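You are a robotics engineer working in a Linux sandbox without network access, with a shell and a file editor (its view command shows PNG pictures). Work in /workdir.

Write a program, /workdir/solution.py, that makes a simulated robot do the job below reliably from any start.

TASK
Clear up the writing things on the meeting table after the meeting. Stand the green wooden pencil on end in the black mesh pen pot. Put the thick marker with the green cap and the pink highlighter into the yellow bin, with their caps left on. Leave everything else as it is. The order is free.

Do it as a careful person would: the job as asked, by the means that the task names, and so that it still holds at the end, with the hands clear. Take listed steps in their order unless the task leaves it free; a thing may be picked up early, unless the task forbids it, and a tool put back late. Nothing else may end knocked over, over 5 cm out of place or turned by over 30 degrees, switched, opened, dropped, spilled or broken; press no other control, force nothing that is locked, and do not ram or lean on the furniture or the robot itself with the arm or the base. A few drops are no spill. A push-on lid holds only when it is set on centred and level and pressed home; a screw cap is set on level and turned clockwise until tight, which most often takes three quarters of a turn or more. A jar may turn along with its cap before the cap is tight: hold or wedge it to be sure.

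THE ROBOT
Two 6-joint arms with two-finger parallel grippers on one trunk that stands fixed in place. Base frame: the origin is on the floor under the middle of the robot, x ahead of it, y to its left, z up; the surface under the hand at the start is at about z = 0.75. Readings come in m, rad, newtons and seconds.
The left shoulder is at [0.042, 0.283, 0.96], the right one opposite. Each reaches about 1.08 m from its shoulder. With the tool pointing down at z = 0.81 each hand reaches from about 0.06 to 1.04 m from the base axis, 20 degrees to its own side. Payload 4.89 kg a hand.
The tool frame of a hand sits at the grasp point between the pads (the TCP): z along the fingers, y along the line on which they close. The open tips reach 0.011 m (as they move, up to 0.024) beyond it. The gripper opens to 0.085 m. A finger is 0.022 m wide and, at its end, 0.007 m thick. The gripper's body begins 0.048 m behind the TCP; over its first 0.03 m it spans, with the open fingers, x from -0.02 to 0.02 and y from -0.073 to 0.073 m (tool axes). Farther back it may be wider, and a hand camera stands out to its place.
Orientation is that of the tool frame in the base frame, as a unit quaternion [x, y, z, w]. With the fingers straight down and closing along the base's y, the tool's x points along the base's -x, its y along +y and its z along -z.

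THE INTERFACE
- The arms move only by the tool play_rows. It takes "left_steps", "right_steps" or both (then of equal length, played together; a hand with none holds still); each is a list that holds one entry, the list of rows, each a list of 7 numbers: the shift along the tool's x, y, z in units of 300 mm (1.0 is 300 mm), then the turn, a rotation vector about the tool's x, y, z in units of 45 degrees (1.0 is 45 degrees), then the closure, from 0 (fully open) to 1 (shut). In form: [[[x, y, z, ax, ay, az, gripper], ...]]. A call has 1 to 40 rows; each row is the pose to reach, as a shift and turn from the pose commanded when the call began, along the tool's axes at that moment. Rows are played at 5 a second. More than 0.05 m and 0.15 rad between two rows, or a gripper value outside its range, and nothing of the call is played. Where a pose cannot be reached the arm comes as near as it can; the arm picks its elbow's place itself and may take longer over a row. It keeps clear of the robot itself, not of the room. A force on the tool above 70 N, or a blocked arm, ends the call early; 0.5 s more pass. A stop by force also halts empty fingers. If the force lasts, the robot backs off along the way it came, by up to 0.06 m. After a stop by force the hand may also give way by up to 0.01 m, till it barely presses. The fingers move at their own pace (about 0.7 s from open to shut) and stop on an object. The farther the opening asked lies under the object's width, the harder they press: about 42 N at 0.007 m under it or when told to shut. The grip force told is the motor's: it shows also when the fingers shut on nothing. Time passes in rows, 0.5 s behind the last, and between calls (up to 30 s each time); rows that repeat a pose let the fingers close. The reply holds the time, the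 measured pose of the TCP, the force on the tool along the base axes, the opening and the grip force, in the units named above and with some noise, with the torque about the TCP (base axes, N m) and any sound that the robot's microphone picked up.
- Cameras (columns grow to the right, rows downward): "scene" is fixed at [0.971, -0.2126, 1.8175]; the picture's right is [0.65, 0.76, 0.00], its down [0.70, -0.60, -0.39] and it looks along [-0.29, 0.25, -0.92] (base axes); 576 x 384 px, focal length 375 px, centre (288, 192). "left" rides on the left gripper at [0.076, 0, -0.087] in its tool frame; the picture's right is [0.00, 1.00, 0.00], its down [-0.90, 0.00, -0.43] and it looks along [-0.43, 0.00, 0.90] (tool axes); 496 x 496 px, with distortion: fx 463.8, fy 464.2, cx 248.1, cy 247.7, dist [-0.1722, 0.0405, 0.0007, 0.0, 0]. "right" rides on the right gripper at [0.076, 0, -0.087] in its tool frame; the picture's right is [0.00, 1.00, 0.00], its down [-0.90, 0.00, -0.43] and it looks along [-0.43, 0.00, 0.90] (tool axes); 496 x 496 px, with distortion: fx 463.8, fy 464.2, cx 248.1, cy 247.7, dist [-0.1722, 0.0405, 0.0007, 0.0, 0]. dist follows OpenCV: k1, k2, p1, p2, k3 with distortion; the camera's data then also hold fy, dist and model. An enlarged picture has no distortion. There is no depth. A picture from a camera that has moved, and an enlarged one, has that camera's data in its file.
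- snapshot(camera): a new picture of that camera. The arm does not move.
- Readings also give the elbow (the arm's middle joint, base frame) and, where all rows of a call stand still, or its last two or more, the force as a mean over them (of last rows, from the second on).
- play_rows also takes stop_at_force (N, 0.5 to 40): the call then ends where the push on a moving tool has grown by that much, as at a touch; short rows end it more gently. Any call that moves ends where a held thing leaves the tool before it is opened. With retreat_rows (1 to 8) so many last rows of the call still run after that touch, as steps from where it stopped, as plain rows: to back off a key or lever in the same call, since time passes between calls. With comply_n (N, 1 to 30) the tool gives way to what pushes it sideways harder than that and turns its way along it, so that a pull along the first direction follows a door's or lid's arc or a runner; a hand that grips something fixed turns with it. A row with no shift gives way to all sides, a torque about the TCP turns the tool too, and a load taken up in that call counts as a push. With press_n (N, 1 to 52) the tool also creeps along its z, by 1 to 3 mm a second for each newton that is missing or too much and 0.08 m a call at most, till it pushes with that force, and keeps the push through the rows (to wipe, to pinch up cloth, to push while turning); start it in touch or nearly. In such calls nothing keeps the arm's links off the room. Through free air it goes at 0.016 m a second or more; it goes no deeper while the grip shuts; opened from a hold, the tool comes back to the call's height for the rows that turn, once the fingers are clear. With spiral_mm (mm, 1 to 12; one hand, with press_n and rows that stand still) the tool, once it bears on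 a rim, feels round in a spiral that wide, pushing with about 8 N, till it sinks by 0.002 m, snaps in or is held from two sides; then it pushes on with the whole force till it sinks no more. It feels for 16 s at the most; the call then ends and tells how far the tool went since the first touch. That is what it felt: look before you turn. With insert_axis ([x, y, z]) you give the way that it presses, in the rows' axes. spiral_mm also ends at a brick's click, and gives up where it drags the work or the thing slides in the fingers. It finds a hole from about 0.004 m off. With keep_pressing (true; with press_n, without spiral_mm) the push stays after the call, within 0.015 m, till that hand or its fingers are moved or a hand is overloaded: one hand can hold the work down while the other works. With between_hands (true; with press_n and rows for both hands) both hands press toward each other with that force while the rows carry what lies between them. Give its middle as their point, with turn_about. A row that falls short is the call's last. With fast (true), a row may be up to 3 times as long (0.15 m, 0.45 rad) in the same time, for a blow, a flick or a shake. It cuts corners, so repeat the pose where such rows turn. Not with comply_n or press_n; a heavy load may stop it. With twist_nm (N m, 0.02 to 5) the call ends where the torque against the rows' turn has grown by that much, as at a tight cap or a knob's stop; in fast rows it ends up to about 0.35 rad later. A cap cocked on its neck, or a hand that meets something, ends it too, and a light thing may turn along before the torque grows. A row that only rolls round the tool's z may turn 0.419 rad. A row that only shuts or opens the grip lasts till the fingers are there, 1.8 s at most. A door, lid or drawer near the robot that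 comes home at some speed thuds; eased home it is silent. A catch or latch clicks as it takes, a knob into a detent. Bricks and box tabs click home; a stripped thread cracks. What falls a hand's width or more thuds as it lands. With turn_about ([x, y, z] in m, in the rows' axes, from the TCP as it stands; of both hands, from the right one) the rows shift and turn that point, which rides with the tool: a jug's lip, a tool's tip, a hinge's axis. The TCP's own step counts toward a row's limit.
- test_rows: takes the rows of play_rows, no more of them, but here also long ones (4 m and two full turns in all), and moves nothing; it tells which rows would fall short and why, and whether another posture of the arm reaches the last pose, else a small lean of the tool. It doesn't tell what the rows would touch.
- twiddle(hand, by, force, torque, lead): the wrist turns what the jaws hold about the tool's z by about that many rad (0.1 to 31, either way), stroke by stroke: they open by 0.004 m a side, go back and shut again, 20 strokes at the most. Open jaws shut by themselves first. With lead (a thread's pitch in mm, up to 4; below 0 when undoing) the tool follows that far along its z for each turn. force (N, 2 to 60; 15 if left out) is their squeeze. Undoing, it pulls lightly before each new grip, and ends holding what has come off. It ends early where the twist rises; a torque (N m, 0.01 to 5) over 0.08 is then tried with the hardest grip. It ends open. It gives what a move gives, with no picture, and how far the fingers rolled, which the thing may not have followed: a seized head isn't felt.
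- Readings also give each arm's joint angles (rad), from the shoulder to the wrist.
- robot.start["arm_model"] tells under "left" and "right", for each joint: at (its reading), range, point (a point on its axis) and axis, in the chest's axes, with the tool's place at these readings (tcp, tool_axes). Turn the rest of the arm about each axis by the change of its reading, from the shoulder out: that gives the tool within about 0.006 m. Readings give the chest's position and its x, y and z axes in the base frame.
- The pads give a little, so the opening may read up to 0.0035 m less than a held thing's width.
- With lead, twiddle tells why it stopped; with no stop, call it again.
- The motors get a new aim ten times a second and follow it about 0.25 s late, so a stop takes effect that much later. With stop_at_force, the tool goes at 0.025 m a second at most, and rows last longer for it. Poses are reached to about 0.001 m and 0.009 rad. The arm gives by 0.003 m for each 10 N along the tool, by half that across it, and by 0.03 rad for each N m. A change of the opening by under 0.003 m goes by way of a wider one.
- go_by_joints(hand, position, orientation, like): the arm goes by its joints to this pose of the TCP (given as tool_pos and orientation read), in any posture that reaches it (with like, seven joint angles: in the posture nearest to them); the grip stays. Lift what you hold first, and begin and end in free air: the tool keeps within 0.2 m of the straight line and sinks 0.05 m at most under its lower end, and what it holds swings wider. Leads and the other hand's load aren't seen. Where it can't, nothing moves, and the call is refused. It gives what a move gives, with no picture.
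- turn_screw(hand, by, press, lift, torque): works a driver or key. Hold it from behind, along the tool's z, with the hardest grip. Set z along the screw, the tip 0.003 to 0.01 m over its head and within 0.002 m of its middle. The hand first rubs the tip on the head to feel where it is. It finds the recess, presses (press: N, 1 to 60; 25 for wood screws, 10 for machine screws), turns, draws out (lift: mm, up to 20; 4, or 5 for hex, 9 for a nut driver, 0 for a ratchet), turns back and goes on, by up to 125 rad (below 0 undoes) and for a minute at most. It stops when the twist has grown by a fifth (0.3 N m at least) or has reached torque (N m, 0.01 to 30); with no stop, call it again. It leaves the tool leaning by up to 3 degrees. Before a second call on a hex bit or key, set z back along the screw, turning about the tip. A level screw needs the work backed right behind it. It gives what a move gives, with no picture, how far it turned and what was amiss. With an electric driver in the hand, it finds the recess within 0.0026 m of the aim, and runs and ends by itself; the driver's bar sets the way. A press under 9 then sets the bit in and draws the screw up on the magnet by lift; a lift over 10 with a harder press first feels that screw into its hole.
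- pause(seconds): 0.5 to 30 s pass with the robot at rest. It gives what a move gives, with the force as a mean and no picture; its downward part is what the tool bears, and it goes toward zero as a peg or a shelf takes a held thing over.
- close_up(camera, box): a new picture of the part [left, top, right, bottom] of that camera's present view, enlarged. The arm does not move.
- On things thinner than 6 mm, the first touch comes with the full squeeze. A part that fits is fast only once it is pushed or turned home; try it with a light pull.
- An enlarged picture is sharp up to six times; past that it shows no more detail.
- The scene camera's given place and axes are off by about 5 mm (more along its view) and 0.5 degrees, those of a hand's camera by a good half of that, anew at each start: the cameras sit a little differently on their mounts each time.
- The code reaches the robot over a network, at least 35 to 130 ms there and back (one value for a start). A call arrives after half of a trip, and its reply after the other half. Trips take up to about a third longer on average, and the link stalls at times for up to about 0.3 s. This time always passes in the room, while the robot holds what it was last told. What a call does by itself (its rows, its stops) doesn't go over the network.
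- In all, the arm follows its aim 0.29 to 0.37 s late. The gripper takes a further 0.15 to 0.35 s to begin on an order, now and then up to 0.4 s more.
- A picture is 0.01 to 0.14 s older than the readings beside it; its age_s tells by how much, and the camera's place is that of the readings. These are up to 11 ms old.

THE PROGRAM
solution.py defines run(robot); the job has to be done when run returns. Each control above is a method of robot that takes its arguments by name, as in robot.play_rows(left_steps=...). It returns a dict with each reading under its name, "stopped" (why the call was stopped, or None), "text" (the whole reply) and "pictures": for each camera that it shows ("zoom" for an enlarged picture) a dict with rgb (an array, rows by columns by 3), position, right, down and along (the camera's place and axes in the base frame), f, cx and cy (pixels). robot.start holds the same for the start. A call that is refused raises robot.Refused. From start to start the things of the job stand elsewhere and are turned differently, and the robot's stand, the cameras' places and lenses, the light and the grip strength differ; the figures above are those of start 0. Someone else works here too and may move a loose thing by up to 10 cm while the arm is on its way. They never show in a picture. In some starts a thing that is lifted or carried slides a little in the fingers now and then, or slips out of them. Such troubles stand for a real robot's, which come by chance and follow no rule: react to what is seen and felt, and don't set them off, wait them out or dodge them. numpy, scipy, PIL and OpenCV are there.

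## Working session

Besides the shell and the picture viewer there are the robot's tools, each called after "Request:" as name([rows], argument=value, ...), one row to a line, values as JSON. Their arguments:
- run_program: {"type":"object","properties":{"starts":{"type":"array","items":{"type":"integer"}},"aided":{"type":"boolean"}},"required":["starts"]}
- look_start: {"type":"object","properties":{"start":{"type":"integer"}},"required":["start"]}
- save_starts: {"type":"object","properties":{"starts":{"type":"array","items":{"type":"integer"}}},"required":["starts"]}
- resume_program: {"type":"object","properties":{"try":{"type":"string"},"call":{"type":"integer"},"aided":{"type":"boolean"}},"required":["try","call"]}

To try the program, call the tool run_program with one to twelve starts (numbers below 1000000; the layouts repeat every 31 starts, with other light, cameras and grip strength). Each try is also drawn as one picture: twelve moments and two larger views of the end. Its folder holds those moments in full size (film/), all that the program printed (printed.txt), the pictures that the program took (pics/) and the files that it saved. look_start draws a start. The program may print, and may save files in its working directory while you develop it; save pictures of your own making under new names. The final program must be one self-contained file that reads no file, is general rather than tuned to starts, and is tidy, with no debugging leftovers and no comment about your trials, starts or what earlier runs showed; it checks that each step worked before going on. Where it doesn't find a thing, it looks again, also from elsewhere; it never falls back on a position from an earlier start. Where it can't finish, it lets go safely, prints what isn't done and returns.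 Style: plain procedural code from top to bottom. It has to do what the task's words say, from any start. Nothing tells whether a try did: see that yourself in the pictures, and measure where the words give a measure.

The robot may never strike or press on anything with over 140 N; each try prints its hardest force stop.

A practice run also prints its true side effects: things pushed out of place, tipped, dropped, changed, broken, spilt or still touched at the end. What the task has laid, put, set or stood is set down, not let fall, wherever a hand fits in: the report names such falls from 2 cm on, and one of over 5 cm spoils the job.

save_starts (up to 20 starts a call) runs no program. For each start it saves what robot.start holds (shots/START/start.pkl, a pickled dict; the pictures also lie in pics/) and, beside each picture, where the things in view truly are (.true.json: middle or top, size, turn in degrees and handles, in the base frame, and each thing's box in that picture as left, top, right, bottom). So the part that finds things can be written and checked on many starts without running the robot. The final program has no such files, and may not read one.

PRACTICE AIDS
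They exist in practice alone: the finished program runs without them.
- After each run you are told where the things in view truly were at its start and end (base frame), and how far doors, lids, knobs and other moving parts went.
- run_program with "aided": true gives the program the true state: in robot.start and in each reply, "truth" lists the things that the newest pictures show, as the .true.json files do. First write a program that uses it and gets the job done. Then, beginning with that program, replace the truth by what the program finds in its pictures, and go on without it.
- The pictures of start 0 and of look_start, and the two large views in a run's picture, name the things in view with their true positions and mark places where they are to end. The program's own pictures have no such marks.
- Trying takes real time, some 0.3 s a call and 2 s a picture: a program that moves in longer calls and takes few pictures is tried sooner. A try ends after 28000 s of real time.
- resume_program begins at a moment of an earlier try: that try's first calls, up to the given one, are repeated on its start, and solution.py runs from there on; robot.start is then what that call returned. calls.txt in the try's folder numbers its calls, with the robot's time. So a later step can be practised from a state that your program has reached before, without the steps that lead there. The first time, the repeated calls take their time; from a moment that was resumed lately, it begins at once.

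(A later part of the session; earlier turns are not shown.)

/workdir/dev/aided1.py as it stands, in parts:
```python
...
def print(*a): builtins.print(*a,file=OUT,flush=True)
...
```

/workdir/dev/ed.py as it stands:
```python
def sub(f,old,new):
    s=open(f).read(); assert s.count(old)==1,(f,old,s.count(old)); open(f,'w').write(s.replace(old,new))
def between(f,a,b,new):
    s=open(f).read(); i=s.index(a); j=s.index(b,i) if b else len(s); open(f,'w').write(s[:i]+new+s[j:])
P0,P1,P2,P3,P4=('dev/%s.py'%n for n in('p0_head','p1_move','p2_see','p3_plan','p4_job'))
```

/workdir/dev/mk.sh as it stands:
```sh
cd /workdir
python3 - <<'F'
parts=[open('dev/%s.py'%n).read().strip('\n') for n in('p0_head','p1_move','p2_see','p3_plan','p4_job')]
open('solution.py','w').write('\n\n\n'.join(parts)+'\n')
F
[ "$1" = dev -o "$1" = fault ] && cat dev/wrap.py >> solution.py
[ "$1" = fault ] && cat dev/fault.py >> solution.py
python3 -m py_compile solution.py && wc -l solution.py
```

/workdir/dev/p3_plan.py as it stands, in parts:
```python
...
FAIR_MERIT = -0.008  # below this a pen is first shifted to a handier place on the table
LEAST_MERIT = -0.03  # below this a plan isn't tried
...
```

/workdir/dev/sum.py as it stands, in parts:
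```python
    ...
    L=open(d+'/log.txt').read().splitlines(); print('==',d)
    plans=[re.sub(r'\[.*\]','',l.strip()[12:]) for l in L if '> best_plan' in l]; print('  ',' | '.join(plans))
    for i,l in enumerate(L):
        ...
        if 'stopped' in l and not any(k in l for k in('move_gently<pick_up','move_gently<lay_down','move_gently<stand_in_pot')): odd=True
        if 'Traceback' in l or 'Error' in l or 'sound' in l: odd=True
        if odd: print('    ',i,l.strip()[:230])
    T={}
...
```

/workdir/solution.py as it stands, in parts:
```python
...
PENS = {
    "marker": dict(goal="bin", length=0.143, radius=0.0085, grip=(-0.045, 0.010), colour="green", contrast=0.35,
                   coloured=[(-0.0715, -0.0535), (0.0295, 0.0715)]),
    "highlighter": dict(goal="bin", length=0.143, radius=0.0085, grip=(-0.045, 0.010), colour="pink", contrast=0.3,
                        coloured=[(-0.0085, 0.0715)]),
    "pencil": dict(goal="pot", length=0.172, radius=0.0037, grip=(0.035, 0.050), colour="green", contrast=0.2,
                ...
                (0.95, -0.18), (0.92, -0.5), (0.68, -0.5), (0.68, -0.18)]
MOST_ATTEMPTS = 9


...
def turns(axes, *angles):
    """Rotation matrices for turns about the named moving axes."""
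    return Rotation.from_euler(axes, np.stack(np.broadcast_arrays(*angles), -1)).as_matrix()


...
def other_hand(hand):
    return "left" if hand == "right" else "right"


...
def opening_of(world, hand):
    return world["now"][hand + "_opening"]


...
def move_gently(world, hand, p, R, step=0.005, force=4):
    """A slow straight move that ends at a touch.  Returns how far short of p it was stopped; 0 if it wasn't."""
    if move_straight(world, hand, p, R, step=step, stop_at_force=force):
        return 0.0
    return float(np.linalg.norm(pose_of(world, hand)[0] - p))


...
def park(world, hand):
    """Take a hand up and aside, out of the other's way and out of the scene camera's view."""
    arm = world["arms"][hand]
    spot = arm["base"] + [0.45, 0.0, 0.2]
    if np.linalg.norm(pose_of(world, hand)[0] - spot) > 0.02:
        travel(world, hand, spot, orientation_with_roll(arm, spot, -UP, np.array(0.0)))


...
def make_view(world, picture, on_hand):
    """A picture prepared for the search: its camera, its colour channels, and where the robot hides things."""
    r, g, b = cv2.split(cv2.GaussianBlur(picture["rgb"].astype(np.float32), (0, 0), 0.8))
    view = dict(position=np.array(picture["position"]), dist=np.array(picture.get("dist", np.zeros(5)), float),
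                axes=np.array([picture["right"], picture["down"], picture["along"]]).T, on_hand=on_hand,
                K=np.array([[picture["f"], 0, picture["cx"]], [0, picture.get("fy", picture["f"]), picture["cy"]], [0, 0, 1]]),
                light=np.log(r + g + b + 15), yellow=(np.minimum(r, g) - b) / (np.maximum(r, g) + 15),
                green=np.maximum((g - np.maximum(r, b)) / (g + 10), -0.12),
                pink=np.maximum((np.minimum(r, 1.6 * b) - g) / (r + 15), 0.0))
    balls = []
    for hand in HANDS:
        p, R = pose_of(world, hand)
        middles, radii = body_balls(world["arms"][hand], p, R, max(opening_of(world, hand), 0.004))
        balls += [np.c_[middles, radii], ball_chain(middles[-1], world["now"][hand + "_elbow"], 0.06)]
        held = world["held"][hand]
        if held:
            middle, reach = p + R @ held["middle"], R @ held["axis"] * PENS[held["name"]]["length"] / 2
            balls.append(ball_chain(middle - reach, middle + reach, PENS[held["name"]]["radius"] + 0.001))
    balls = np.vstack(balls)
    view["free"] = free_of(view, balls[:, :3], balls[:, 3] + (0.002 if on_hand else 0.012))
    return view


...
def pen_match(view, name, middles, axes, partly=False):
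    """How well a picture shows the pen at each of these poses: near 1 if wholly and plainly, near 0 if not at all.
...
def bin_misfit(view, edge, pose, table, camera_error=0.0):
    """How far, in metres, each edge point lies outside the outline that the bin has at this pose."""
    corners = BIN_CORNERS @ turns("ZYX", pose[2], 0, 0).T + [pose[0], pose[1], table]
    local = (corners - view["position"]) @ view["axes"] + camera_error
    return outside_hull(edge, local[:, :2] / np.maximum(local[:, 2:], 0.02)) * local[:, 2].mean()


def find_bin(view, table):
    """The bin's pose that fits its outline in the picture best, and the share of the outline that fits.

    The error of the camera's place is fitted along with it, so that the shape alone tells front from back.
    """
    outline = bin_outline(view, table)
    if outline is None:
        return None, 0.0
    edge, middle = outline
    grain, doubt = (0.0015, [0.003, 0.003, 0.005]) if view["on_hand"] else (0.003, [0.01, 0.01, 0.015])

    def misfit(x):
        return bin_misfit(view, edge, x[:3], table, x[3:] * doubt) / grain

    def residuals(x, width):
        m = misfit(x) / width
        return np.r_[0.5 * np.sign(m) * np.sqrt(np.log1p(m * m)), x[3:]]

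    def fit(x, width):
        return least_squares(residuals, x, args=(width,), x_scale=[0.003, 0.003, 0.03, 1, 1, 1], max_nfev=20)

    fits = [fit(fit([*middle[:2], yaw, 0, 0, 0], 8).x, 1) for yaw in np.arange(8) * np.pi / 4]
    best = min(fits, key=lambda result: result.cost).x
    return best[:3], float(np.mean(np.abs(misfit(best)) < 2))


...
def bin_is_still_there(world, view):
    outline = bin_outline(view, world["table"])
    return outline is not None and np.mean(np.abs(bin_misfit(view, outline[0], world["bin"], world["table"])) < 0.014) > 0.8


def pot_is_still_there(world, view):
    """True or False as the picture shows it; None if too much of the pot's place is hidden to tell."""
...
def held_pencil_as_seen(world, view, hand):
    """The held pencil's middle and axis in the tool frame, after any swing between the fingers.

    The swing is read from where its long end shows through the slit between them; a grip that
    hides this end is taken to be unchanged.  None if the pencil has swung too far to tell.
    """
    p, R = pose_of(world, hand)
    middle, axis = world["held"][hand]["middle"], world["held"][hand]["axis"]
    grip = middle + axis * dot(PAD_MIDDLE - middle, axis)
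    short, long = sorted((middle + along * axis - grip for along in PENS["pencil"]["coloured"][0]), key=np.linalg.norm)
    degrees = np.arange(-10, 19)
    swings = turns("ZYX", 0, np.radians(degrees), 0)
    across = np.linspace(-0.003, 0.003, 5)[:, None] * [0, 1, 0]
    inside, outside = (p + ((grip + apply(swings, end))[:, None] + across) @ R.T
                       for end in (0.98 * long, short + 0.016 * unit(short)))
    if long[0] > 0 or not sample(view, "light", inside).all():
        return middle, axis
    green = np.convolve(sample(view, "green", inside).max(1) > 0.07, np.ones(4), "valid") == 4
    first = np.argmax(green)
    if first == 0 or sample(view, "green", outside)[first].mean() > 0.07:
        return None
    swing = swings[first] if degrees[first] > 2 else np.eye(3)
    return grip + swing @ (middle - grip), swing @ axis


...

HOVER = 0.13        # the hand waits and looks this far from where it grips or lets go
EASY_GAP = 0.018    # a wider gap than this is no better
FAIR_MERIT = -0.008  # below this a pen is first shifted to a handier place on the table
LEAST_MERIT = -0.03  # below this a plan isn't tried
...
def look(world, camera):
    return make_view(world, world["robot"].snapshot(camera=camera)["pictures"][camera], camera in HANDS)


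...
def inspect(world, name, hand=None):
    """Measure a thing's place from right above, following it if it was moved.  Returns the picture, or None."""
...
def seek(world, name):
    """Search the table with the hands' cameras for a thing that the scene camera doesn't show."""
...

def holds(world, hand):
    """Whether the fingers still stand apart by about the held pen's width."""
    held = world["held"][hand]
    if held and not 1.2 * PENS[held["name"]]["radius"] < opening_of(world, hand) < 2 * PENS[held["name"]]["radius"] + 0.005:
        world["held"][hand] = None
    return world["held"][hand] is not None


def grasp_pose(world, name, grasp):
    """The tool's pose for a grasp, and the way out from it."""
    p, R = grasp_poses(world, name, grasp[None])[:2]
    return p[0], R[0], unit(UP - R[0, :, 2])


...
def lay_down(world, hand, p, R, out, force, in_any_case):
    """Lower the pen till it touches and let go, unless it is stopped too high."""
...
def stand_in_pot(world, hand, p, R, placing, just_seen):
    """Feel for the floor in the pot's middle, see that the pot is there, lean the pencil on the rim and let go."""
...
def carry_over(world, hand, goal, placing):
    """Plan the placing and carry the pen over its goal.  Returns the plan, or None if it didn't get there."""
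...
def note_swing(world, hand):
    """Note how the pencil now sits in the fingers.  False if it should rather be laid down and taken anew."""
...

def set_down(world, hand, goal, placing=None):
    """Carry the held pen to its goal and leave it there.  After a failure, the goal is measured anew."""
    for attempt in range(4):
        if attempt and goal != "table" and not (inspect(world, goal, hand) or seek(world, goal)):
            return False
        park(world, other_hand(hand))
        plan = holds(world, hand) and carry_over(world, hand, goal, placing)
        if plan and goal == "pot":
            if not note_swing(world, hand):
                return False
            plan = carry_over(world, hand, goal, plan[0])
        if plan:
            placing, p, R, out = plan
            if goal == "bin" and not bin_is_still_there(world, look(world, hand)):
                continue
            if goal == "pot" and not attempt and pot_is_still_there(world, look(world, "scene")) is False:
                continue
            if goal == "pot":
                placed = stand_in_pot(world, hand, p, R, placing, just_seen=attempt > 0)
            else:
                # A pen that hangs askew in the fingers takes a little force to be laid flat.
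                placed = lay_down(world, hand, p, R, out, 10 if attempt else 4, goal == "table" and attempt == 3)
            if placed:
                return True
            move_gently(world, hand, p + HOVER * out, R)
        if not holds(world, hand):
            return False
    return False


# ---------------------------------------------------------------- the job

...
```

Request:
run_program(starts=[93,94,95,96,97,98,99,100,101,102,103,104], aided=true)

```text
start 93: the program ran to its end; ended at 288 s after 89 calls; force stops 0; side effects: none; picture: runs/013_start93/film.png
truly, at the start (base frame, m): whiteboard marker middle [0.819, 0.332, 0.759], turned -70.0 degrees; parts bin middle [0.948, 0.079, 0.805], turned 138.0 degrees; pencil middle [0.7, -0.031, 0.754], turned -70.0 degrees; pen pot middle [0.706, -0.221, 0.799], turned 44.0 degrees; highlighter middle [0.719, 0.172, 0.759], turned -70.0 degrees; highlighter cap middle [0.743, 0.123, 0.759], turned -70.0 degrees; marker cap middle [0.843, 0.283, 0.759], turned -70.0 degrees
truly, at the end (base frame, m): whiteboard marker middle [0.969, 0.036, 0.765], turned -84.0 degrees; parts bin middle [0.948, 0.079, 0.805], turned 138.0 degrees; pencil middle [0.681, -0.202, 0.84], turned 174.0 degrees; pen pot middle [0.706, -0.221, 0.799], turned 44.0 degrees; highlighter middle [0.924, 0.091, 0.765], turned -93.0 degrees
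truly, parts that move: cable box lid turns from 0 (shut) to 105 (open) degrees: -0 at the start, -0 to -0 on the way, -0 at the end
FAULT swing [20, 11]

start 94: the program ran to its end; ended at 430 s after 131 calls; force stops 0; side effects: none; picture: runs/013_start94/film.png
truly, at the start (base frame, m): whiteboard marker middle [0.819, 0.282, 0.759], turned -70.0 degrees; parts bin middle [0.957, 0.043, 0.805], turned -11.0 degrees; pencil middle [0.7, -0.081, 0.754], turned -70.0 degrees; pen pot middle [0.8, -0.279, 0.799], turned -8.0 degrees; highlighter middle [0.719, 0.122, 0.759], turned -70.0 degrees
truly, at the end (base frame, m): whiteboard marker middle [0.992, 0.026, 0.765], turned -42.0 degrees; parts bin middle [0.956, 0.043, 0.805], turned -10.0 degrees; pencil middle [0.79, -0.241, 0.84], turned 76.0 degrees; pen pot middle [0.798, -0.271, 0.799], turned -9.0 degrees; highlighter middle [0.997, 0.068, 0.775], turned -32.0 degrees
truly, parts that move: cable box lid turns from 0 (shut) to 105 (open) degrees: -0 at the start, -0 to -0 on the way, -0 at the end
FAULT swing [40, 21]

start 95: the program ran to its end; ended at 426 s after 134 calls; force stops 0; side effects: none; picture: runs/013_start95/film.png
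truly, at the start (base frame, m): whiteboard marker middle [0.819, 0.332, 0.759], turned -70.0 degrees; parts bin middle [0.956, 0.018, 0.805], turned 88.0 degrees; pencil middle [0.7, -0.031, 0.754], turned -70.0 degrees; pen pot middle [0.665, -0.233, 0.799], turned -110.0 degrees; highlighter middle [0.719, 0.172, 0.759], turned -70.0 degrees; highlighter cap middle [0.743, 0.123, 0.759], turned -70.0 degrees
truly, at the end (base frame, m): whiteboard marker middle [0.929, -0.003, 0.764], turned -160.0 degrees; parts bin middle [0.956, 0.017, 0.805], turned 88.0 degrees; pencil middle [0.636, -0.243, 0.84], turned -133.0 degrees; pen pot middle [0.665, -0.233, 0.799], turned -110.0 degrees; highlighter middle [0.972, 0.017, 0.774], turned -26.0 degrees
truly, parts that move: cable box lid turns from 0 (shut) to 105 (open) degrees: -0 at the start, -0 to -0 on the way, -0 at the end
FAULT drop [0.5]

start 96: the program ran to its end; ended at 356 s after 105 calls; force stops 0; side effects: none; picture: runs/013_start96/film.png
truly, at the start (base frame, m): whiteboard marker middle [0.819, 0.282, 0.759], turned -70.0 degrees; parts bin middle [0.981, 0.014, 0.805], turned -89.0 degrees; pencil middle [0.7, -0.081, 0.754], turned -70.0 degrees; pen pot middle [0.812, -0.047, 0.799], turned 75.0 degrees; highlighter middle [0.719, 0.122, 0.759], turned -70.0 degrees
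truly, at the end (base frame, m): whiteboard marker middle [1.019, 0.005, 0.765], turned -160.0 degrees; parts bin middle [0.98, 0.014, 0.805], turned -89.0 degrees; pencil middle [0.814, -0.064, 0.827], turned 84.0 degrees; pen pot middle [0.812, -0.047, 0.799], turned 75.0 degrees; highlighter middle [0.991, 0.028, 0.765], turned 21.0 degrees
truly, parts that move: cable box lid turns from 0 (shut) to 105 (open) degrees: -0 at the start, -0 to -0 on the way, -0 at the end
FAULT drop [0.8]

start 97: the program ran to its end; ended at 345 s after 115 calls; force stops 0; side effects: none; picture: runs/013_start97/film.png
truly, at the start (base frame, m): whiteboard marker middle [0.819, 0.282, 0.759], turned -70.0 degrees; parts bin middle [0.95, 0.018, 0.805], turned 59.0 degrees; pencil middle [0.7, -0.081, 0.754], turned -70.0 degrees; pen pot middle [0.662, -0.375, 0.799], turned 23.0 degrees; highlighter middle [0.719, 0.122, 0.759], turned -70.0 degrees; highlighter cap middle [0.743, 0.073, 0.759], turned -70.0 degrees
truly, at the end (base frame, m): whiteboard marker middle [0.947, 0.018, 0.764], turned 11.0 degrees; parts bin middle [0.95, 0.018, 0.805], turned 59.0 degrees; pencil middle [0.649, -0.385, 0.827], turned -157.0 degrees; pen pot middle [0.662, -0.375, 0.799], turned 23.0 degrees; highlighter middle [0.981, 0.021, 0.765], turned -177.0 degrees
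truly, parts that move: cable box lid turns from 0 (shut) to 105 (open) degrees: -0 at the start, -0 to -0 on the way, -0 at the end
FAULT goal [0.08, 0.06]

start 98: the program ran to its end; ended at 518 s after 140 calls; force stops 0; side effects: none; picture: runs/013_start98/film.png
truly, at the start (base frame, m): whiteboard marker middle [0.869, 0.282, 0.759], turned -70.0 degrees; parts bin middle [1.002, -0.06, 0.805], turned -11.0 degrees; pencil middle [0.75, -0.081, 0.754], turned -70.0 degrees; pen pot middle [0.888, -0.286, 0.799], turned 46.0 degrees; highlighter middle [0.769, 0.122, 0.759], turned -70.0 degrees; highlighter cap middle [0.793, 0.073, 0.759], turned -70.0 degrees
truly, at the end (base frame, m): whiteboard marker middle [1.031, -0.053, 0.765], turned 117.0 degrees; parts bin middle [1.002, -0.06, 0.805], turned -11.0 degrees; pencil middle [0.916, -0.299, 0.84], turned 8.0 degrees; pen pot middle [0.888, -0.286, 0.799], turned 46.0 degrees; highlighter middle [0.984, -0.044, 0.765], turned -61.0 degrees
truly, parts that move: cable box lid turns from 0 (shut) to 105 (open) degrees: -0 at the start, -0 to -0 on the way, -0 at the end
FAULT pen [0.06]

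start 99: the program ran to its end; ended at 329 s after 108 calls; force stops 0; side effects: none; picture: runs/013_start99/film.png
truly, at the start (base frame, m): whiteboard marker middle [0.819, 0.232, 0.759], turned -70.0 degrees; parts bin middle [0.945, -0.047, 0.805], turned -148.0 degrees; pencil middle [0.7, -0.131, 0.754], turned -70.0 degrees; pen pot middle [0.716, -0.398, 0.799], turned -153.0 degrees; highlighter middle [0.719, 0.072, 0.759], turned -70.0 degrees; highlighter cap middle [0.743, 0.023, 0.759], turned -70.0 degrees
truly, at the end (base frame, m): whiteboard marker middle [0.946, -0.062, 0.765], turned 83.0 degrees; parts bin middle [0.945, -0.047, 0.805], turned -148.0 degrees; pencil middle [0.711, -0.439, 0.839], turned -70.0 degrees; pen pot middle [0.715, -0.409, 0.799], turned -159.0 degrees; highlighter middle [0.958, -0.02, 0.765], turned 88.0 degrees
truly, parts that move: cable box lid turns from 0 (shut) to 105 (open) degrees: -0 at the start, -0 to -0 on the way, -0 at the end
FAULT late [0.04]

start 100: the program ran to its end; ended at 319 s after 108 calls; force stops 0; side effects: none; picture: runs/013_start100/film.png
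truly, at the start (base frame, m): whiteboard marker middle [0.819, 0.282, 0.759], turned -70.0 degrees; parts bin middle [0.922, -0.001, 0.805], turned 149.0 degrees; pencil middle [0.7, -0.081, 0.754], turned -70.0 degrees; pen pot middle [0.698, -0.398, 0.799], turned -45.0 degrees; highlighter middle [0.719, 0.122, 0.759], turned -70.0 degrees; highlighter cap middle [0.743, 0.073, 0.759], turned -70.0 degrees
truly, at the end (base frame, m): whiteboard marker middle [0.924, -0.003, 0.765], turned 106.0 degrees; parts bin middle [0.922, -0.001, 0.805], turned 149.0 degrees; pencil middle [0.674, -0.374, 0.84], turned 129.0 degrees; pen pot middle [0.696, -0.396, 0.799], turned -45.0 degrees; highlighter middle [0.909, 0.012, 0.765], turned -74.0 degrees
truly, parts that move: cable box lid turns from 0 (shut) to 105 (open) degrees: -0 at the start, -0 to -0 on the way, -0 at the end
FAULT late [0.08]

start 101: the program ran to its end; ended at 400 s after 151 calls; force stops 0; side effects: none; picture: runs/013_start101/film.png
truly, at the start (base frame, m): whiteboard marker middle [0.819, 0.282, 0.759], turned -70.0 degrees; parts bin middle [0.937, 0.006, 0.805], turned 142.0 degrees; pencil middle [0.7, -0.081, 0.754], turned -70.0 degrees; pen pot middle [0.859, -0.272, 0.799], turned -11.0 degrees; highlighter middle [0.719, 0.122, 0.759], turned -70.0 degrees; highlighter cap middle [0.743, 0.073, 0.759], turned -70.0 degrees; marker cap middle [0.843, 0.233, 0.759], turned -70.0 degrees
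truly, at the end (base frame, m): whiteboard marker middle [0.937, 0.016, 0.765], turned -84.0 degrees; parts bin middle [0.937, 0.006, 0.805], turned 142.0 degrees; pencil middle [0.881, -0.299, 0.84], turned -55.0 degrees; pen pot middle [0.861, -0.275, 0.799], turned -12.0 degrees; highlighter middle [0.958, -0.014, 0.776], turned 96.0 degrees
truly, parts that move: cable box lid turns from 0 (shut) to 105 (open) degrees: -0 at the start, -0 to -0 on the way, -0 at the end
FAULT blind []

start 102: the program ran to its end; ended at 642 s after 200 calls; force stops 0; side effects: none; picture: runs/013_start102/film.png
truly, at the start (base frame, m): whiteboard marker middle [0.819, 0.332, 0.759], turned -70.0 degrees; parts bin middle [0.939, 0.09, 0.805], turned 128.0 degrees; pencil middle [0.7, -0.031, 0.754], turned -70.0 degrees; pen pot middle [0.701, -0.356, 0.799], turned 142.0 degrees; highlighter middle [0.719, 0.172, 0.759], turned -70.0 degrees; highlighter cap middle [0.743, 0.123, 0.759], turned -70.0 degrees; marker cap middle [0.843, 0.283, 0.759], turned -70.0 degrees
truly, at the end (base frame, m): whiteboard marker middle [0.951, 0.089, 0.764], turned -6.0 degrees; parts bin middle [0.939, 0.09, 0.805], turned 128.0 degrees; pencil middle [0.683, -0.382, 0.84], turned -38.0 degrees; pen pot middle [0.701, -0.356, 0.799], turned 142.0 degrees; highlighter middle [0.929, 0.116, 0.765], turned 163.0 degrees
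truly, parts that move: cable box lid turns from 0 (shut) to 105 (open) degrees: -0 at the start, -0 to -0 on the way, -0 at the end
FAULT swing [60, 16]

start 103: the program ran to its end; ended at 520 s after 162 calls; force stops 0; side effects: none; picture: runs/013_start103/film.png
truly, at the start (base frame, m): whiteboard marker middle [0.819, 0.232, 0.759], turned -70.0 degrees; parts bin middle [0.936, -0.029, 0.805], turned 172.0 degrees; pencil middle [0.7, -0.131, 0.754], turned -70.0 degrees; pen pot middle [0.791, -0.293, 0.799], turned 32.0 degrees; highlighter middle [0.719, 0.072, 0.759], turned -70.0 degrees; highlighter cap middle [0.743, 0.023, 0.759], turned -70.0 degrees
truly, at the end (base frame, m): whiteboard marker middle [0.927, -0.031, 0.764], turned -55.0 degrees; parts bin middle [0.936, -0.029, 0.805], turned 172.0 degrees; pencil middle [0.783, -0.261, 0.84], turned 99.0 degrees; pen pot middle [0.79, -0.291, 0.799], turned 32.0 degrees; highlighter middle [0.951, -0.043, 0.765], turned -60.0 degrees
truly, parts that move: cable box lid turns from 0 (shut) to 105 (open) degrees: -0 at the start, -0 to -0 on the way, -0 at the end; clear pen button slides from 0 (shut) to 5 (open) mm: -0 at the start, -0 to -0 on the way, -0 at the end; white pen button slides from 0 (shut) to 5 (open) mm: -0 at the start, -0 to -0 on the way, -0 at the end; red pen button slides from 0 (shut) to 5 (open) mm: -0 at the start, -0 to -0 on the way, -0 at the end
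FAULT drop [0.2]

start 104: the program ran to its end; ended at 308 s after 97 calls; force stops 0; side effects: none; picture: runs/013_start104/film.png
truly, at the start (base frame, m): whiteboard marker middle [0.819, 0.282, 0.759], turned -70.0 degrees; parts bin middle [0.948, -0.028, 0.805], turned -62.0 degrees; pencil middle [0.7, -0.081, 0.754], turned -70.0 degrees; pen pot middle [0.777, -0.258, 0.799], turned -164.0 degrees; highlighter middle [0.719, 0.122, 0.759], turned -70.0 degrees
truly, at the end (base frame, m): whiteboard marker middle [0.956, -0.032, 0.765], turned 166.0 degrees; parts bin middle [0.949, -0.028, 0.805], turned -62.0 degrees; pencil middle [0.781, -0.249, 0.827], turned -45.0 degrees; pen pot middle [0.775, -0.266, 0.799], turned -157.0 degrees; highlighter middle [0.982, -0.038, 0.767], turned 170.0 degrees
truly, parts that move: cable box lid turns from 0 (shut) to 105 (open) degrees: -0 at the start, -0 to -0 on the way, -0 at the end
FAULT goal [0.03, 0.025]
```

```bash
cd /workdir; sed -i "s/if 'Traceback' in l/if 'FAULT' in l or 'Traceback' in l/; s/print('    ',i,l.strip()\[:230\])/print('    ',i,re.sub(r'stopped in row.*','STOP',l.strip())[:130])/; s/print('  ',' | '.join(plans))/print('  ',len(plans),'plans, min',min(float(p.split(',')[-1][:-1]) for p in plans),[p for p in plans if 'table' in p])/" dev/sum.py; python3 dev/sum.py runs/013_start{93,94,96,97,99,100,102,104} | grep -v "clear_away\|INHAND" | cut -c1-140
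```

```text
== runs/013_start93
   3 plans, min 0.0131 []
     0 FAULT swing [20, 11]
     32 FAULT swing marker
     85 FAULT swing highlighter
     134 FAULT swing pencil
   END pencil off pot 0.031 z 0.840 tilt 5 | pens z 0.765 0.765
== runs/013_start94
   4 plans, min 0.0131 []
     0 FAULT swing [40, 21]
     32 FAULT swing marker
     109 FAULT swing highlighter
     170 FAULT swing pencil
     176 > held_pencil_as_seen right = None
     177 > set_down right pot = False
     239 TRUTH moved pen pot [0.8, -0.279, 0.799] -8.0 -> [0.798, -0.271, 0.799] -9.0 0
   END pencil off pot 0.031 z 0.840 tilt 8 | pens z 0.765 0.775
== runs/013_start96
   3 plans, min 0.0015 []
     0 FAULT drop [0.8]
     41 FAULT drop marker
     43 > set_down left bin = False
     109 FAULT drop highlighter
     111 > set_down left bin = False
     177 FAULT drop pencil
     179 > set_down right pot = False
   END pencil off pot 0.017 z 0.827 tilt 35 | pens z 0.765 0.765
== runs/013_start97
   3 plans, min 0.0078 []
     0 FAULT goal [0.08, 0.06]
     33 FAULT shift bin [ 0.075 -0.028  0.   ]
     38 > bin_is_still_there = False
     98 FAULT shift bin [-0.08  -0.006  0.   ]
     103 > bin_is_still_there = False
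     162 FAULT shift pot [ 0.059 -0.009  0.   ]
     173 > pot_is_still_there = None
     179 > pot_is_still_there = None
     182 > pot_is_still_there = None
   END pencil off pot 0.016 z 0.827 tilt 35 | pens z 0.764 0.765
== runs/013_start99
   3 plans, min 0.0077 []
     0 FAULT late [0.04]
     85 FAULT shift bin [-0.039 -0.009  0.   ]
     149 FAULT shift pot [-0.022  0.033  0.   ]
     164 TRUTH moved pen pot [0.716, -0.398, 0.799] -153.0 -> [0.716, -0.405, 0.799] -160.0 0
   END pencil off pot 0.030 z 0.839 tilt 12 | pens z 0.765 0.765
== runs/013_start100
   3 plans, min 0.0113 []
     0 FAULT late [0.08]
     82 FAULT shift bin [-0.057 -0.056  0.   ]
     146 FAULT shift pot [ 0.064 -0.048  0.   ]
     161 > pot_is_still_there = None
     164 > pot_is_still_there = False
   END pencil off pot 0.031 z 0.840 tilt 9 | pens z 0.765 0.765
== runs/013_start102
   6 plans, min 0.0117 []
     0 FAULT swing [60, 16]
     32 FAULT swing marker
     52 > set_down left bin = False
     151 FAULT swing highlighter
     196 > set_down left bin = False
     297 FAULT swing pencil
     303 > held_pencil_as_seen right = None
     304 > set_down right pot = False
     352 > pot_is_still_there = None
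   END pencil off pot 0.032 z 0.840 tilt 8 | pens z 0.764 0.765
== runs/013_start104
   3 plans, min 0.0072 []
     0 FAULT goal [0.03, 0.025]
     33 FAULT shift bin [0.021 0.022 0.   ]
     38 > bin_is_still_there = False
     92 FAULT shift bin [-0.03  0.    0.  ]
     97 > bin_is_still_there = False
     151 FAULT shift pot [-0.02  -0.015  0.   ]
     168 > pot_is_still_there = None
     179 TRUTH moved pen pot [0.777, -0.258, 0.799] -164.0 -> [0.775, -0.266, 0.799] -157.0 0
   END pencil off pot 0.018 z 0.827 tilt 35 | pens z 0.765 0.767
```

```bash
cd /workdir; sed -n 163,215p runs/013_start97/log.txt | sed 's/stopped in row.*/STOP/' | grep -v "travel<\|SNAP" | cut -c1-150; sed -n 33,64p runs/013_start102/log.txt | sed 's/stopped in row.*/STOP/' | grep -v "SNAP\|find_\|plan_place" | cut -c1-130
```

```text
FAULT shift pot [ 0.059 -0.009  0.   ]
   > plan_place right pot = ([-2.52, 0.14, 0.004], [0.728, -0.38, 0.888], [[-0.511, -0.586, -0.628], [-0.375, 0.81, -0.45], [0.773, 0.005, -0.634]], [
      INHAND pencil along -0.4 off [-0.3 -0.1 -0.5] tilt 6 model 8
   > held_pencil_as_seen right = ([-0.025, 0.0, 0.047], [0.784, 0.006, -0.62])
   > plan_place right pot = ([-2.52, 0.14, 0.004], [0.726, -0.381, 0.89], [[-0.584, -0.586, -0.561], [-0.427, 0.81, -0.401], [0.69, 0.005, -0.724]], [
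      INHAND pencil along 0.6 off [-3.1 -0.3 -3.9] tilt 13 model 8
   > pot_is_still_there = None
87 t 291.9 r move_gently<stand_in_pot<set_down 22 [0.7258, -0.3809, 0.9119] F [0.2, 0.3, 0.2] o 0.007 
88 t 295.6 r move_gently<stand_in_pot<set_down 24 [0.7268, -0.3818, 0.8855] F [0.1, 0.2, 1.3] o 0.007 STOP
89 t 296.5 r stand_in_pot<set_down 1 [0.7279, -0.3816, 0.8936] F [-0.1, 0.1, -0.4] o 0.007 
      INHAND pencil along 0.0 off [-2.9  0.5 -3.7] tilt 13 model 8
   > pot_is_still_there = None
      INHAND pencil along 0.0 off [-2.9  0.5 -3.7] tilt 13 model 8
   > pot_is_still_there = None
92 t 302.7 r move_gently<set_down 26 [0.7245, -0.3819, 1.0213] F [-0.5, -0.3, 0.5] o 0.007 
      INHAND pencil along -0.3 off [-2.9  0.7 -3.7] tilt 42 model 37
   > find_pot = ([0.664, -0.372], 0.9201)
      INHAND pencil along 0.4 off [-3.   0.5 -3.8] tilt 42 model 37
   > find_pot = ([0.663, -0.372], 0.6778)
   > inspect pot right = {..}
   > plan_place right pot = ([-2.52, 0.14, 0.004], [0.666, -0.371, 0.89], [[-0.584, -0.586, -0.561], [-0.427, 0.81, -0.401], [0.69, 0.005, -0.724]], [
      INHAND pencil along -0.5 off [-2.9 -0.4 -3.7] tilt 13 model 8
   > held_pencil_as_seen right = ([-0.025, 0.0, 0.047], [0.784, 0.006, -0.62])
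   > plan_place right pot = ([-2.52, 0.14, 0.004], [0.666, -0.371, 0.89], [[-0.584, -0.586, -0.561], [-0.427, 0.81, -0.401], [0.69, 0.005, -0.724]], [
100 t 317.2 r move_gently<stand_in_pot<set_down 23 [0.6667, -0.3716, 0.911] F [-0.1, -0.5, -0.2] o 0.007 
101 t 320.4 r move_gently<stand_in_pot<set_down 23 [0.6656, -0.3712, 0.8896] F [-1.0, -1.0, 1.4] o 0.007 STOP
102 t 321.5 r stand_in_pot<set_down 1 [0.6665, -0.3711, 0.8969] F [0.6, -0.8, 0.9] o 0.007 
      INHAND pencil along -0.2 off [-2.8 -0.3 -3.5] tilt 14 model 8
   > pot_is_still_there = True
104 t 323.4 r move_gently<stand_in_pot<set_down 5 [0.6496, -0.3828, 0.8973] F [-0.8, -0.3, -0.5] o 0.007 
105 t 325.3 r move_gently<stand_in_pot<set_down 7 [0.6482, -0.3824, 0.8892] F [-0.3, 0.0, 1.1] o 0.007 STOP
106 t 327.2 r set_opening<let_go<stand_in_pot<set_down 4 [0.6495, -0.3822, 0.8892] F [-0.4, 0.0, 0.6] o 0.0172 
107 t 333.1 r move_gently<let_go<stand_in_pot<set_down 26 [0.7203, -0.3305, 0.9832] F [-0.5, -0.5, 0.4] o 0.0178 
   > set_down right pot = True
   > find_pot = ([0.663, -0.372], 0.8969)
   > inspect pot right = {..}
FAULT swing marker
18 t 65.1 l travel<inspect<set_down 12 [0.9165, 0.12, 1.0566] F [0.4, 0.4, 0.5] o 0.0167 
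      INHAND marker along 6.5 off [-1.7  0.4  0.4] tilt 89 model 31
   > inspect bin left = {..}
20 t 68.2 l travel<inspect<set_down 1 [0.9192, 0.1222, 1.0544] F [-0.3, -0.3, 0.2] o 0.0167 
      INHAND marker along 6.0 off [-2.2 -0.2  0.5] tilt 89 model 31
   > inspect bin left = {..}
22 t 71.1 l travel<inspect<set_down 1 [0.9195, 0.1214, 1.0543] F [-0.2, 0.2, 0.4] o 0.0167 
      INHAND marker along 5.9 off [-2.   0.1  0.4] tilt 89 model 31
   > inspect bin left = {..}
   > set_down left bin = False
   > clear_away marker = False
24 t 78.5 l travel<carry_over<set_down<empty_hands 19 [0.6623, 0.3353, 0.8662] F [0.3, 0.9, -0.2] o 0.0167 
25 t 81.9 l move_gently<lay_down<set_down<empty_hands 27 [0.6466, 0.3026, 0.8238] F [-0.6, 0.2, 0.5] o 0.0167 STOP
26 t 84.8 l move_gently<set_down<empty_hands 11 [0.6595, 0.3343, 0.8659] F [0.0, -0.6, 0.3] o 0.0167 
27 t 86.5 l travel<carry_over<set_down<empty_hands 1 [0.6594, 0.3331, 0.867] F [-0.2, 0.4, 0.1] o 0.0167 
28 t 90.1 l move_gently<lay_down<set_down<empty_hands 26 [0.6446, 0.2987, 0.82] F [-0.9, 0.0, 0.7] o 0.0167 STOP
29 t 93.4 l move_gently<set_down<empty_hands 13 [0.6592, 0.3332, 0.8673] F [-0.1, 0.6, 0.1] o 0.0167 
30 t 95.0 l travel<carry_over<set_down<empty_hands 1 [0.6601, 0.3344, 0.8654] F [0.4, 0.4, -0.3] o 0.0167 
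```

```bash
cd /workdir; python3 - <<'E'
exec(open('dev/ed.py').read())
sub(P2,'''    swing = swings[first] if degrees[first] > 2 else np.eye(3)
''','''    # The end is dim and may be read too short, so only the swing that is certain counts.
    swing = turns("ZYX", 0, np.radians(max(degrees[first] - 5, 0)), 0)
''')
E
bash dev/mk.sh; awk 'length>120{print FILENAME": "FNR": "$0}' dev/p[0-4]_*.py; python3 -m pyflakes solution.py 2>&1 | head; python3 - <<'E'
import ast,re
s=open('/workdir/solution.py').read(); t=ast.parse(s)
names=[n.name for n in t.body if isinstance(n,ast.FunctionDef)]+[x.id for n in t.body if isinstance(n,ast.Assign) for y in n.targets for x in ast.walk(y) if isinstance(x,ast.Name)]
print([n for n in names if len(re.findall(r'\b'+n+r'\b',s))<2])
for f in t.body:
    if isinstance(f,ast.FunctionDef):
        st={n.id for n in ast.walk(f) if isinstance(n,ast.Name) and isinstance(n.ctx,ast.Store)}|{a.arg for a in f.args.args}
        ld={n.id for n in ast.walk(f) if isinstance(n,ast.Name) and isinstance(n.ctx,ast.Load)}
        if st-ld-{'_'}: print(f.name,st-ld-{'_'})
E
```

```text
1107 solution.py
dev/p2_see.py: 33:     values = [cv2.remap(view[channel], u[i:i + 30000], v[i:i + 30000], cv2.INTER_LINEAR) for i in range(0, len(u), 30000)]
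dev/p2_see.py: 51:                 K=np.array([[picture["f"], 0, picture["cx"]], [0, picture.get("fy", picture["f"]), picture["cy"]], [0, 0, 1]]),
dev/p2_see.py: 125:     spot, share, yaw = (a.ravel() for a in np.meshgrid(np.arange(len(spots)), [0.25, 0.5, 0.75], np.arange(0, 6.28, 0.07)))
dev/p2_see.py: 232:     return outline is not None and np.mean(np.abs(bin_misfit(view, outline[0], world["bin"], world["table"])) < 0.014) > 0.8
dev/p2_see.py: 293:         return np.max([np.mean([pen_match(view, "pencil", middles, up * axes) for view in views], 0) for up in (1, -1)], 0)
dev/p4_job.py: 95:     if held and not 1.2 * PENS[held["name"]]["radius"] < opening_of(world, hand) < 2 * PENS[held["name"]]["radius"] + 0.005:
python3.13: No module named pyflakes
['run']
```

```bash
cd /workdir; python3 - <<'E'
exec(open('dev/ed.py').read())
sub(P2,'''    values = [cv2.remap(view[channel], u[i:i + 30000], v[i:i + 30000], cv2.INTER_LINEAR) for i in range(0, len(u), 30000)]
''','''    values = [cv2.remap(view[channel], u[i:i + 30000], v[i:i + 30000], cv2.INTER_LINEAR)
              for i in range(0, len(u), 30000)]
''')
sub(P2,'''    view = dict(position=np.array(picture["position"]),''','''    fx, fy = picture["f"], picture.get("fy", picture["f"])
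    view = dict(position=np.array(picture["position"]),''')
sub(P2,'''[[picture["f"], 0, picture["cx"]], [0, picture.get("fy", picture["f"]), picture["cy"]], [0, 0, 1]]''','''[[fx, 0, picture["cx"]], [0, fy, picture["cy"]], [0, 0, 1]]''')
sub(P2,'''    spot, share, yaw = (a.ravel() for a in np.meshgrid(np.arange(len(spots)), [0.25, 0.5, 0.75], np.arange(0, 6.28, 0.07)))
''','''    grids = np.meshgrid(np.arange(len(spots)), [0.25, 0.5, 0.75], np.arange(0, 6.28, 0.07))
    spot, share, yaw = (grid.ravel() for grid in grids)
''')
sub(P2,'''    return outline is not None and np.mean(np.abs(bin_misfit(view, outline[0], world["bin"], world["table"])) < 0.014) > 0.8
''','''    if outline is None:
        return False
    return np.mean(np.abs(bin_misfit(view, outline[0], world["bin"], world["table"])) < 0.014) > 0.8
''')
sub(P2,'''        return np.max([np.mean([pen_match(view, "pencil", middles, up * axes) for view in views], 0) for up in (1, -1)], 0)
''','''        matches = [[pen_match(view, "pencil", middles, up * axes) for view in views] for up in (1, -1)]
        return np.mean(matches, 1).max(0)
''')
between(P4,'def holds(','def grasp_pose(','''def holds(world, hand):
    """Whether the fingers still stand apart by about the held pen's width."""
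    if world["held"][hand]:
        width = 2 * PENS[world["held"][hand]["name"]]["radius"]
        if not 0.6 * width < opening_of(world, hand) < width + 0.005:
            world["held"][hand] = None
    return world["held"][hand] is not None


''')
between(P4,'def set_down(','# ---------------------------------------------------------------- the job','''def lower_onto(world, hand, goal, plan, attempt):
    """From over the goal: see that it is still there and set the pen down, or else come up again with it."""
    placing, p, R, out = plan
    if goal == "pot":
        if not attempt and pot_is_still_there(world, look(world, "scene")) is False:
            return False
        placed = stand_in_pot(world, hand, p, R, placing, just_seen=attempt > 0)
    else:
        if goal == "bin" and not bin_is_still_there(world, look(world, hand)):
            return False
        # A pen that hangs askew in the fingers takes a little force to be laid flat.
        placed = lay_down(world, hand, p, R, out, force=10 if attempt else 4,
                          in_any_case=goal == "table" and attempt == MOST_PLACINGS - 1)
    if not placed:
        move_gently(world, hand, p + HOVER * out, R)
    return placed


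def set_down(world, hand, goal, placing=None):
    """Carry the held pen to its goal and leave it there.  After a failure, the goal is measured anew."""
    for attempt in range(MOST_PLACINGS):
        if not holds(world, hand):
            return False
        if attempt and goal != "table" and not (inspect(world, goal, hand) or seek(world, goal)):
            return False
        park(world, other_hand(hand))
        plan = carry_over(world, hand, goal, placing)
        if plan and goal == "pot":
            if not note_swing(world, hand):
                return False
            plan = carry_over(world, hand, goal, plan[0])
        if plan and lower_onto(world, hand, goal, plan, attempt):
            return True
    return False


''')
sub(P0,'''MOST_ATTEMPTS = 9
''','''MOST_ATTEMPTS = 9  # for each pen
MOST_PLACINGS = 4  # for each grasp
''')
sub(P3,'''HOVER = 0.13        # the hand waits and looks this far from where it grips or lets go
EASY_GAP = 0.018    # a wider gap than this is no better
''','''HOVER = 0.13         # the hand waits and looks this far from where it grips or lets go
EASY_GAP = 0.018     # a wider gap than this is no better
''')
E
bash dev/mk.sh; awk 'length>120{print FILENAME": "FNR": "$0}' dev/p[0-4]_*.py; sed -n '/^def let_go/,$p' solution.py; bash dev/mk.sh dev
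```

```text
1121 solution.py
def let_go(world, hand, out):
    """Open just enough to free the pen, note where it was left, and draw the hand out."""
    held = world["held"][hand]
    p, R = pose_of(world, hand)
    set_opening(world, hand, jaw_opening(held["name"], 0.010))
    world["held"][hand], world[held["name"]] = None, (p + R @ held["middle"], R @ held["axis"])
    if move_gently(world, hand, p + HOVER * out, R) > 0.01:
        move_straight(world, hand, pose_of(world, hand)[0] + HOVER * UP, step=0.01, comply_n=3)


def lay_down(world, hand, p, R, out, force, in_any_case):
    """Lower the pen till it touches and let go, unless it is stopped too high."""
    short = move_gently(world, hand, p, R, force=force)
    if not holds(world, hand) or (short > 0.022 and not in_any_case):
        return False
    if short:
        move_straight(world, hand, pose_of(world, hand)[0] + 0.003 * UP)
    let_go(world, hand, out)
    return True


def stand_in_pot(world, hand, p, R, placing, just_seen):
    """Feel for the floor in the pot's middle, see that the pot is there, lean the pencil on the rim and let go."""
    way, lean, _ = placing
    if move_gently(world, hand, p + 0.02 * UP, R) > 0.01:
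        return False
    if not move_gently(world, hand, p - 0.025 * UP, R, step=0.002):
        return False
    floor = pose_of(world, hand)[0]
    move_straight(world, hand, floor + 0.008 * UP, R)
    there = pot_is_still_there(world, look(world, hand))
    if not there:
        there = pot_is_still_there(world, look(world, "scene")) or (just_seen and there is None)
    if not (there and holds(world, hand)):
        return False
    floor += heading(way) * (POT_RADIUS - 0.007 - (POT_HEIGHT - POT_FLOOR) * np.tan(lean))
    move_gently(world, hand, floor + 0.008 * UP, R)
    move_gently(world, hand, floor - 0.006 * UP, R, step=0.002)
    if not holds(world, hand):
        return False
    let_go(world, hand, -R[:, 2])
    return True


def carry_over(world, hand, goal, placing):
    """Plan the placing and carry the pen over its goal.  Returns the plan, or None if it didn't get there."""
    *plan, merit = plan_place(world, hand, goal, placing)
    _, p, R, out = plan
    if merit < LEAST_MERIT and goal != "table":
        return None
    return plan if travel(world, hand, p + HOVER * out, R) and holds(world, hand) else None


def note_swing(world, hand):
    """Note how the pencil now sits in the fingers.  False if it should rather be laid down and taken anew."""
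    seen = held_pencil_as_seen(world, look(world, hand), hand)
    if seen is None:
        world["regrips"] += 1
        return world["regrips"] > 2
    world["held"][hand].update(middle=seen[0], axis=seen[1])
    return True


def lower_onto(world, hand, goal, plan, attempt):
    """From over the goal: see that it is still there and set the pen down, or else come up again with it."""
    placing, p, R, out = plan
    if goal == "pot":
        if not attempt and pot_is_still_there(world, look(world, "scene")) is False:
            return False
        placed = stand_in_pot(world, hand, p, R, placing, just_seen=attempt > 0)
    else:
        if goal == "bin" and not bin_is_still_there(world, look(world, hand)):
            return False
        # A pen that hangs askew in the fingers takes a little force to be laid flat.
        placed = lay_down(world, hand, p, R, out, force=10 if attempt else 4,
                          in_any_case=goal == "table" and attempt == MOST_PLACINGS - 1)
    if not placed:
        move_gently(world, hand, p + HOVER * out, R)
    return placed


def set_down(world, hand, goal, placing=None):
    """Carry the held pen to its goal and leave it there.  After a failure, the goal is measured anew."""
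    for attempt in range(MOST_PLACINGS):
        if not holds(world, hand):
            return False
        if attempt and goal != "table" and not (inspect(world, goal, hand) or seek(world, goal)):
            return False
        park(world, other_hand(hand))
        plan = carry_over(world, hand, goal, placing)
        if plan and goal == "pot":
            if not note_swing(world, hand):
                return False
            plan = carry_over(world, hand, goal, plan[0])
        if plan and lower_onto(world, hand, goal, plan, attempt):
            return True
    return False


# ---------------------------------------------------------------- the job

def best_plan(world, name, goal):
    """The hand that can take the pen to the goal best, its plan and the merit.  A hand rather keeps to its own side."""
    side = np.clip(spot_of(world, name)[1] + (0 if goal == "table" else world[goal][1]), -0.2, 0.2)
    plans = [(hand, *plan_grasp(world, hand, name, goal)) for hand in HANDS]
    return max(plans, key=lambda plan: plan[2] + 0.01 * side * world["arms"][plan[0]]["side"])


def clear_away(world, name):
    """One attempt at one pen.  True if it is then seen at its goal."""
    goal = PENS[name]["goal"]
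    if not (inspect(world, goal) or seek(world, goal)):
        return False
    if not inspect(world, name) or np.linalg.norm(spot_of(world, name)[:2] - world[goal][:2]) < 0.1:
        if is_home(world, hand_near(world, world[goal]), name):
            return True
        if world[goal] is None or (world[name] is None and not seek(world, name)):
            return False
    other = "pot" if goal == "bin" else "bin"
    if world[other] is None:
        seek(world, other)
    elif min(np.linalg.norm(spot_of(world, other) - spot_of(world, thing)) for thing in (name, goal)) < 0.25:
        inspect(world, other)

    hand, plan, merit = best_plan(world, name, goal)
    if merit < FAIR_MERIT and name not in world["shifted"]:
        shift = best_plan(world, name, "table")
        if shift[2] > merit + 0.01:
            world["shifted"].add(name)
            goal, (hand, plan, merit) = "table", shift
    if merit < LEAST_MERIT:
        return False
    park(world, other_hand(hand))
    if not (come_over_pen(world, hand, name, plan[:3]) and pick_up(world, hand, name, plan[:3])):
        return False
    return set_down(world, hand, goal, plan[3:]) and goal != "table" and is_home(world, hand, name)


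def empty_hands(world):
    """Lay whatever a hand still holds on a free part of the table."""
    for hand in HANDS:
        if holds(world, hand):
            set_down(world, hand, "table")


def run(robot):
    start = robot.start
    world = dict(robot=robot, now=start, table=TABLE_HEIGHT, done=set(), shifted=set(), regrips=0, mounts={},
                 arms={hand: arm_geometry(start, hand) for hand in HANDS}, held=dict.fromkeys(HANDS),
                 opening=dict.fromkeys(HANDS, FULL_OPENING), **dict.fromkeys(("bin", "pot", *PENS)))
    for hand in HANDS:
        p, R = pose_of(world, hand)
        camera = start["pictures"][hand]
        world["mounts"][hand] = R.T @ (camera["position"] - p), R.T @ camera["along"]

    attempts = dict.fromkeys(PENS, 0)
    while True:
        empty_hands(world)
        survey(world)
        waiting = [name for name in PENS if name not in world["done"] and attempts[name] < MOST_ATTEMPTS]
        if not waiting or any(world["held"].values()):
            break
        name = min(waiting, key=lambda pen: attempts[pen] // 3)
        attempts[name] += 1
        if clear_away(world, name):
            world["done"].add(name)

    for name in PENS:
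        if name not in world["done"]:
            print(f"Not done: the {name} is not seen in the {PENS[name]['goal']}.")
1183 solution.py
```

```bash
cd /workdir; python3 - <<'E'
exec(open('dev/ed.py').read())
sub(P0,'''MOST_PLACINGS = 4  # for each grasp
''','''MOST_PLACINGS = 4  # for each grasp
MOST_REGRIPS = 2   # of a pencil that can't be made out between the fingers
''')
sub(P4,'''world["regrips"] > 2''','''world["regrips"] > MOST_REGRIPS''')
sub(P4,'''    if merit < FAIR_MERIT and name not in world["shifted"]:''','''    if merit < (LEAST_MERIT if name in world["shifted"] else FAIR_MERIT):''')
E
bash dev/mk.sh dev
```

```text
1184 solution.py
```

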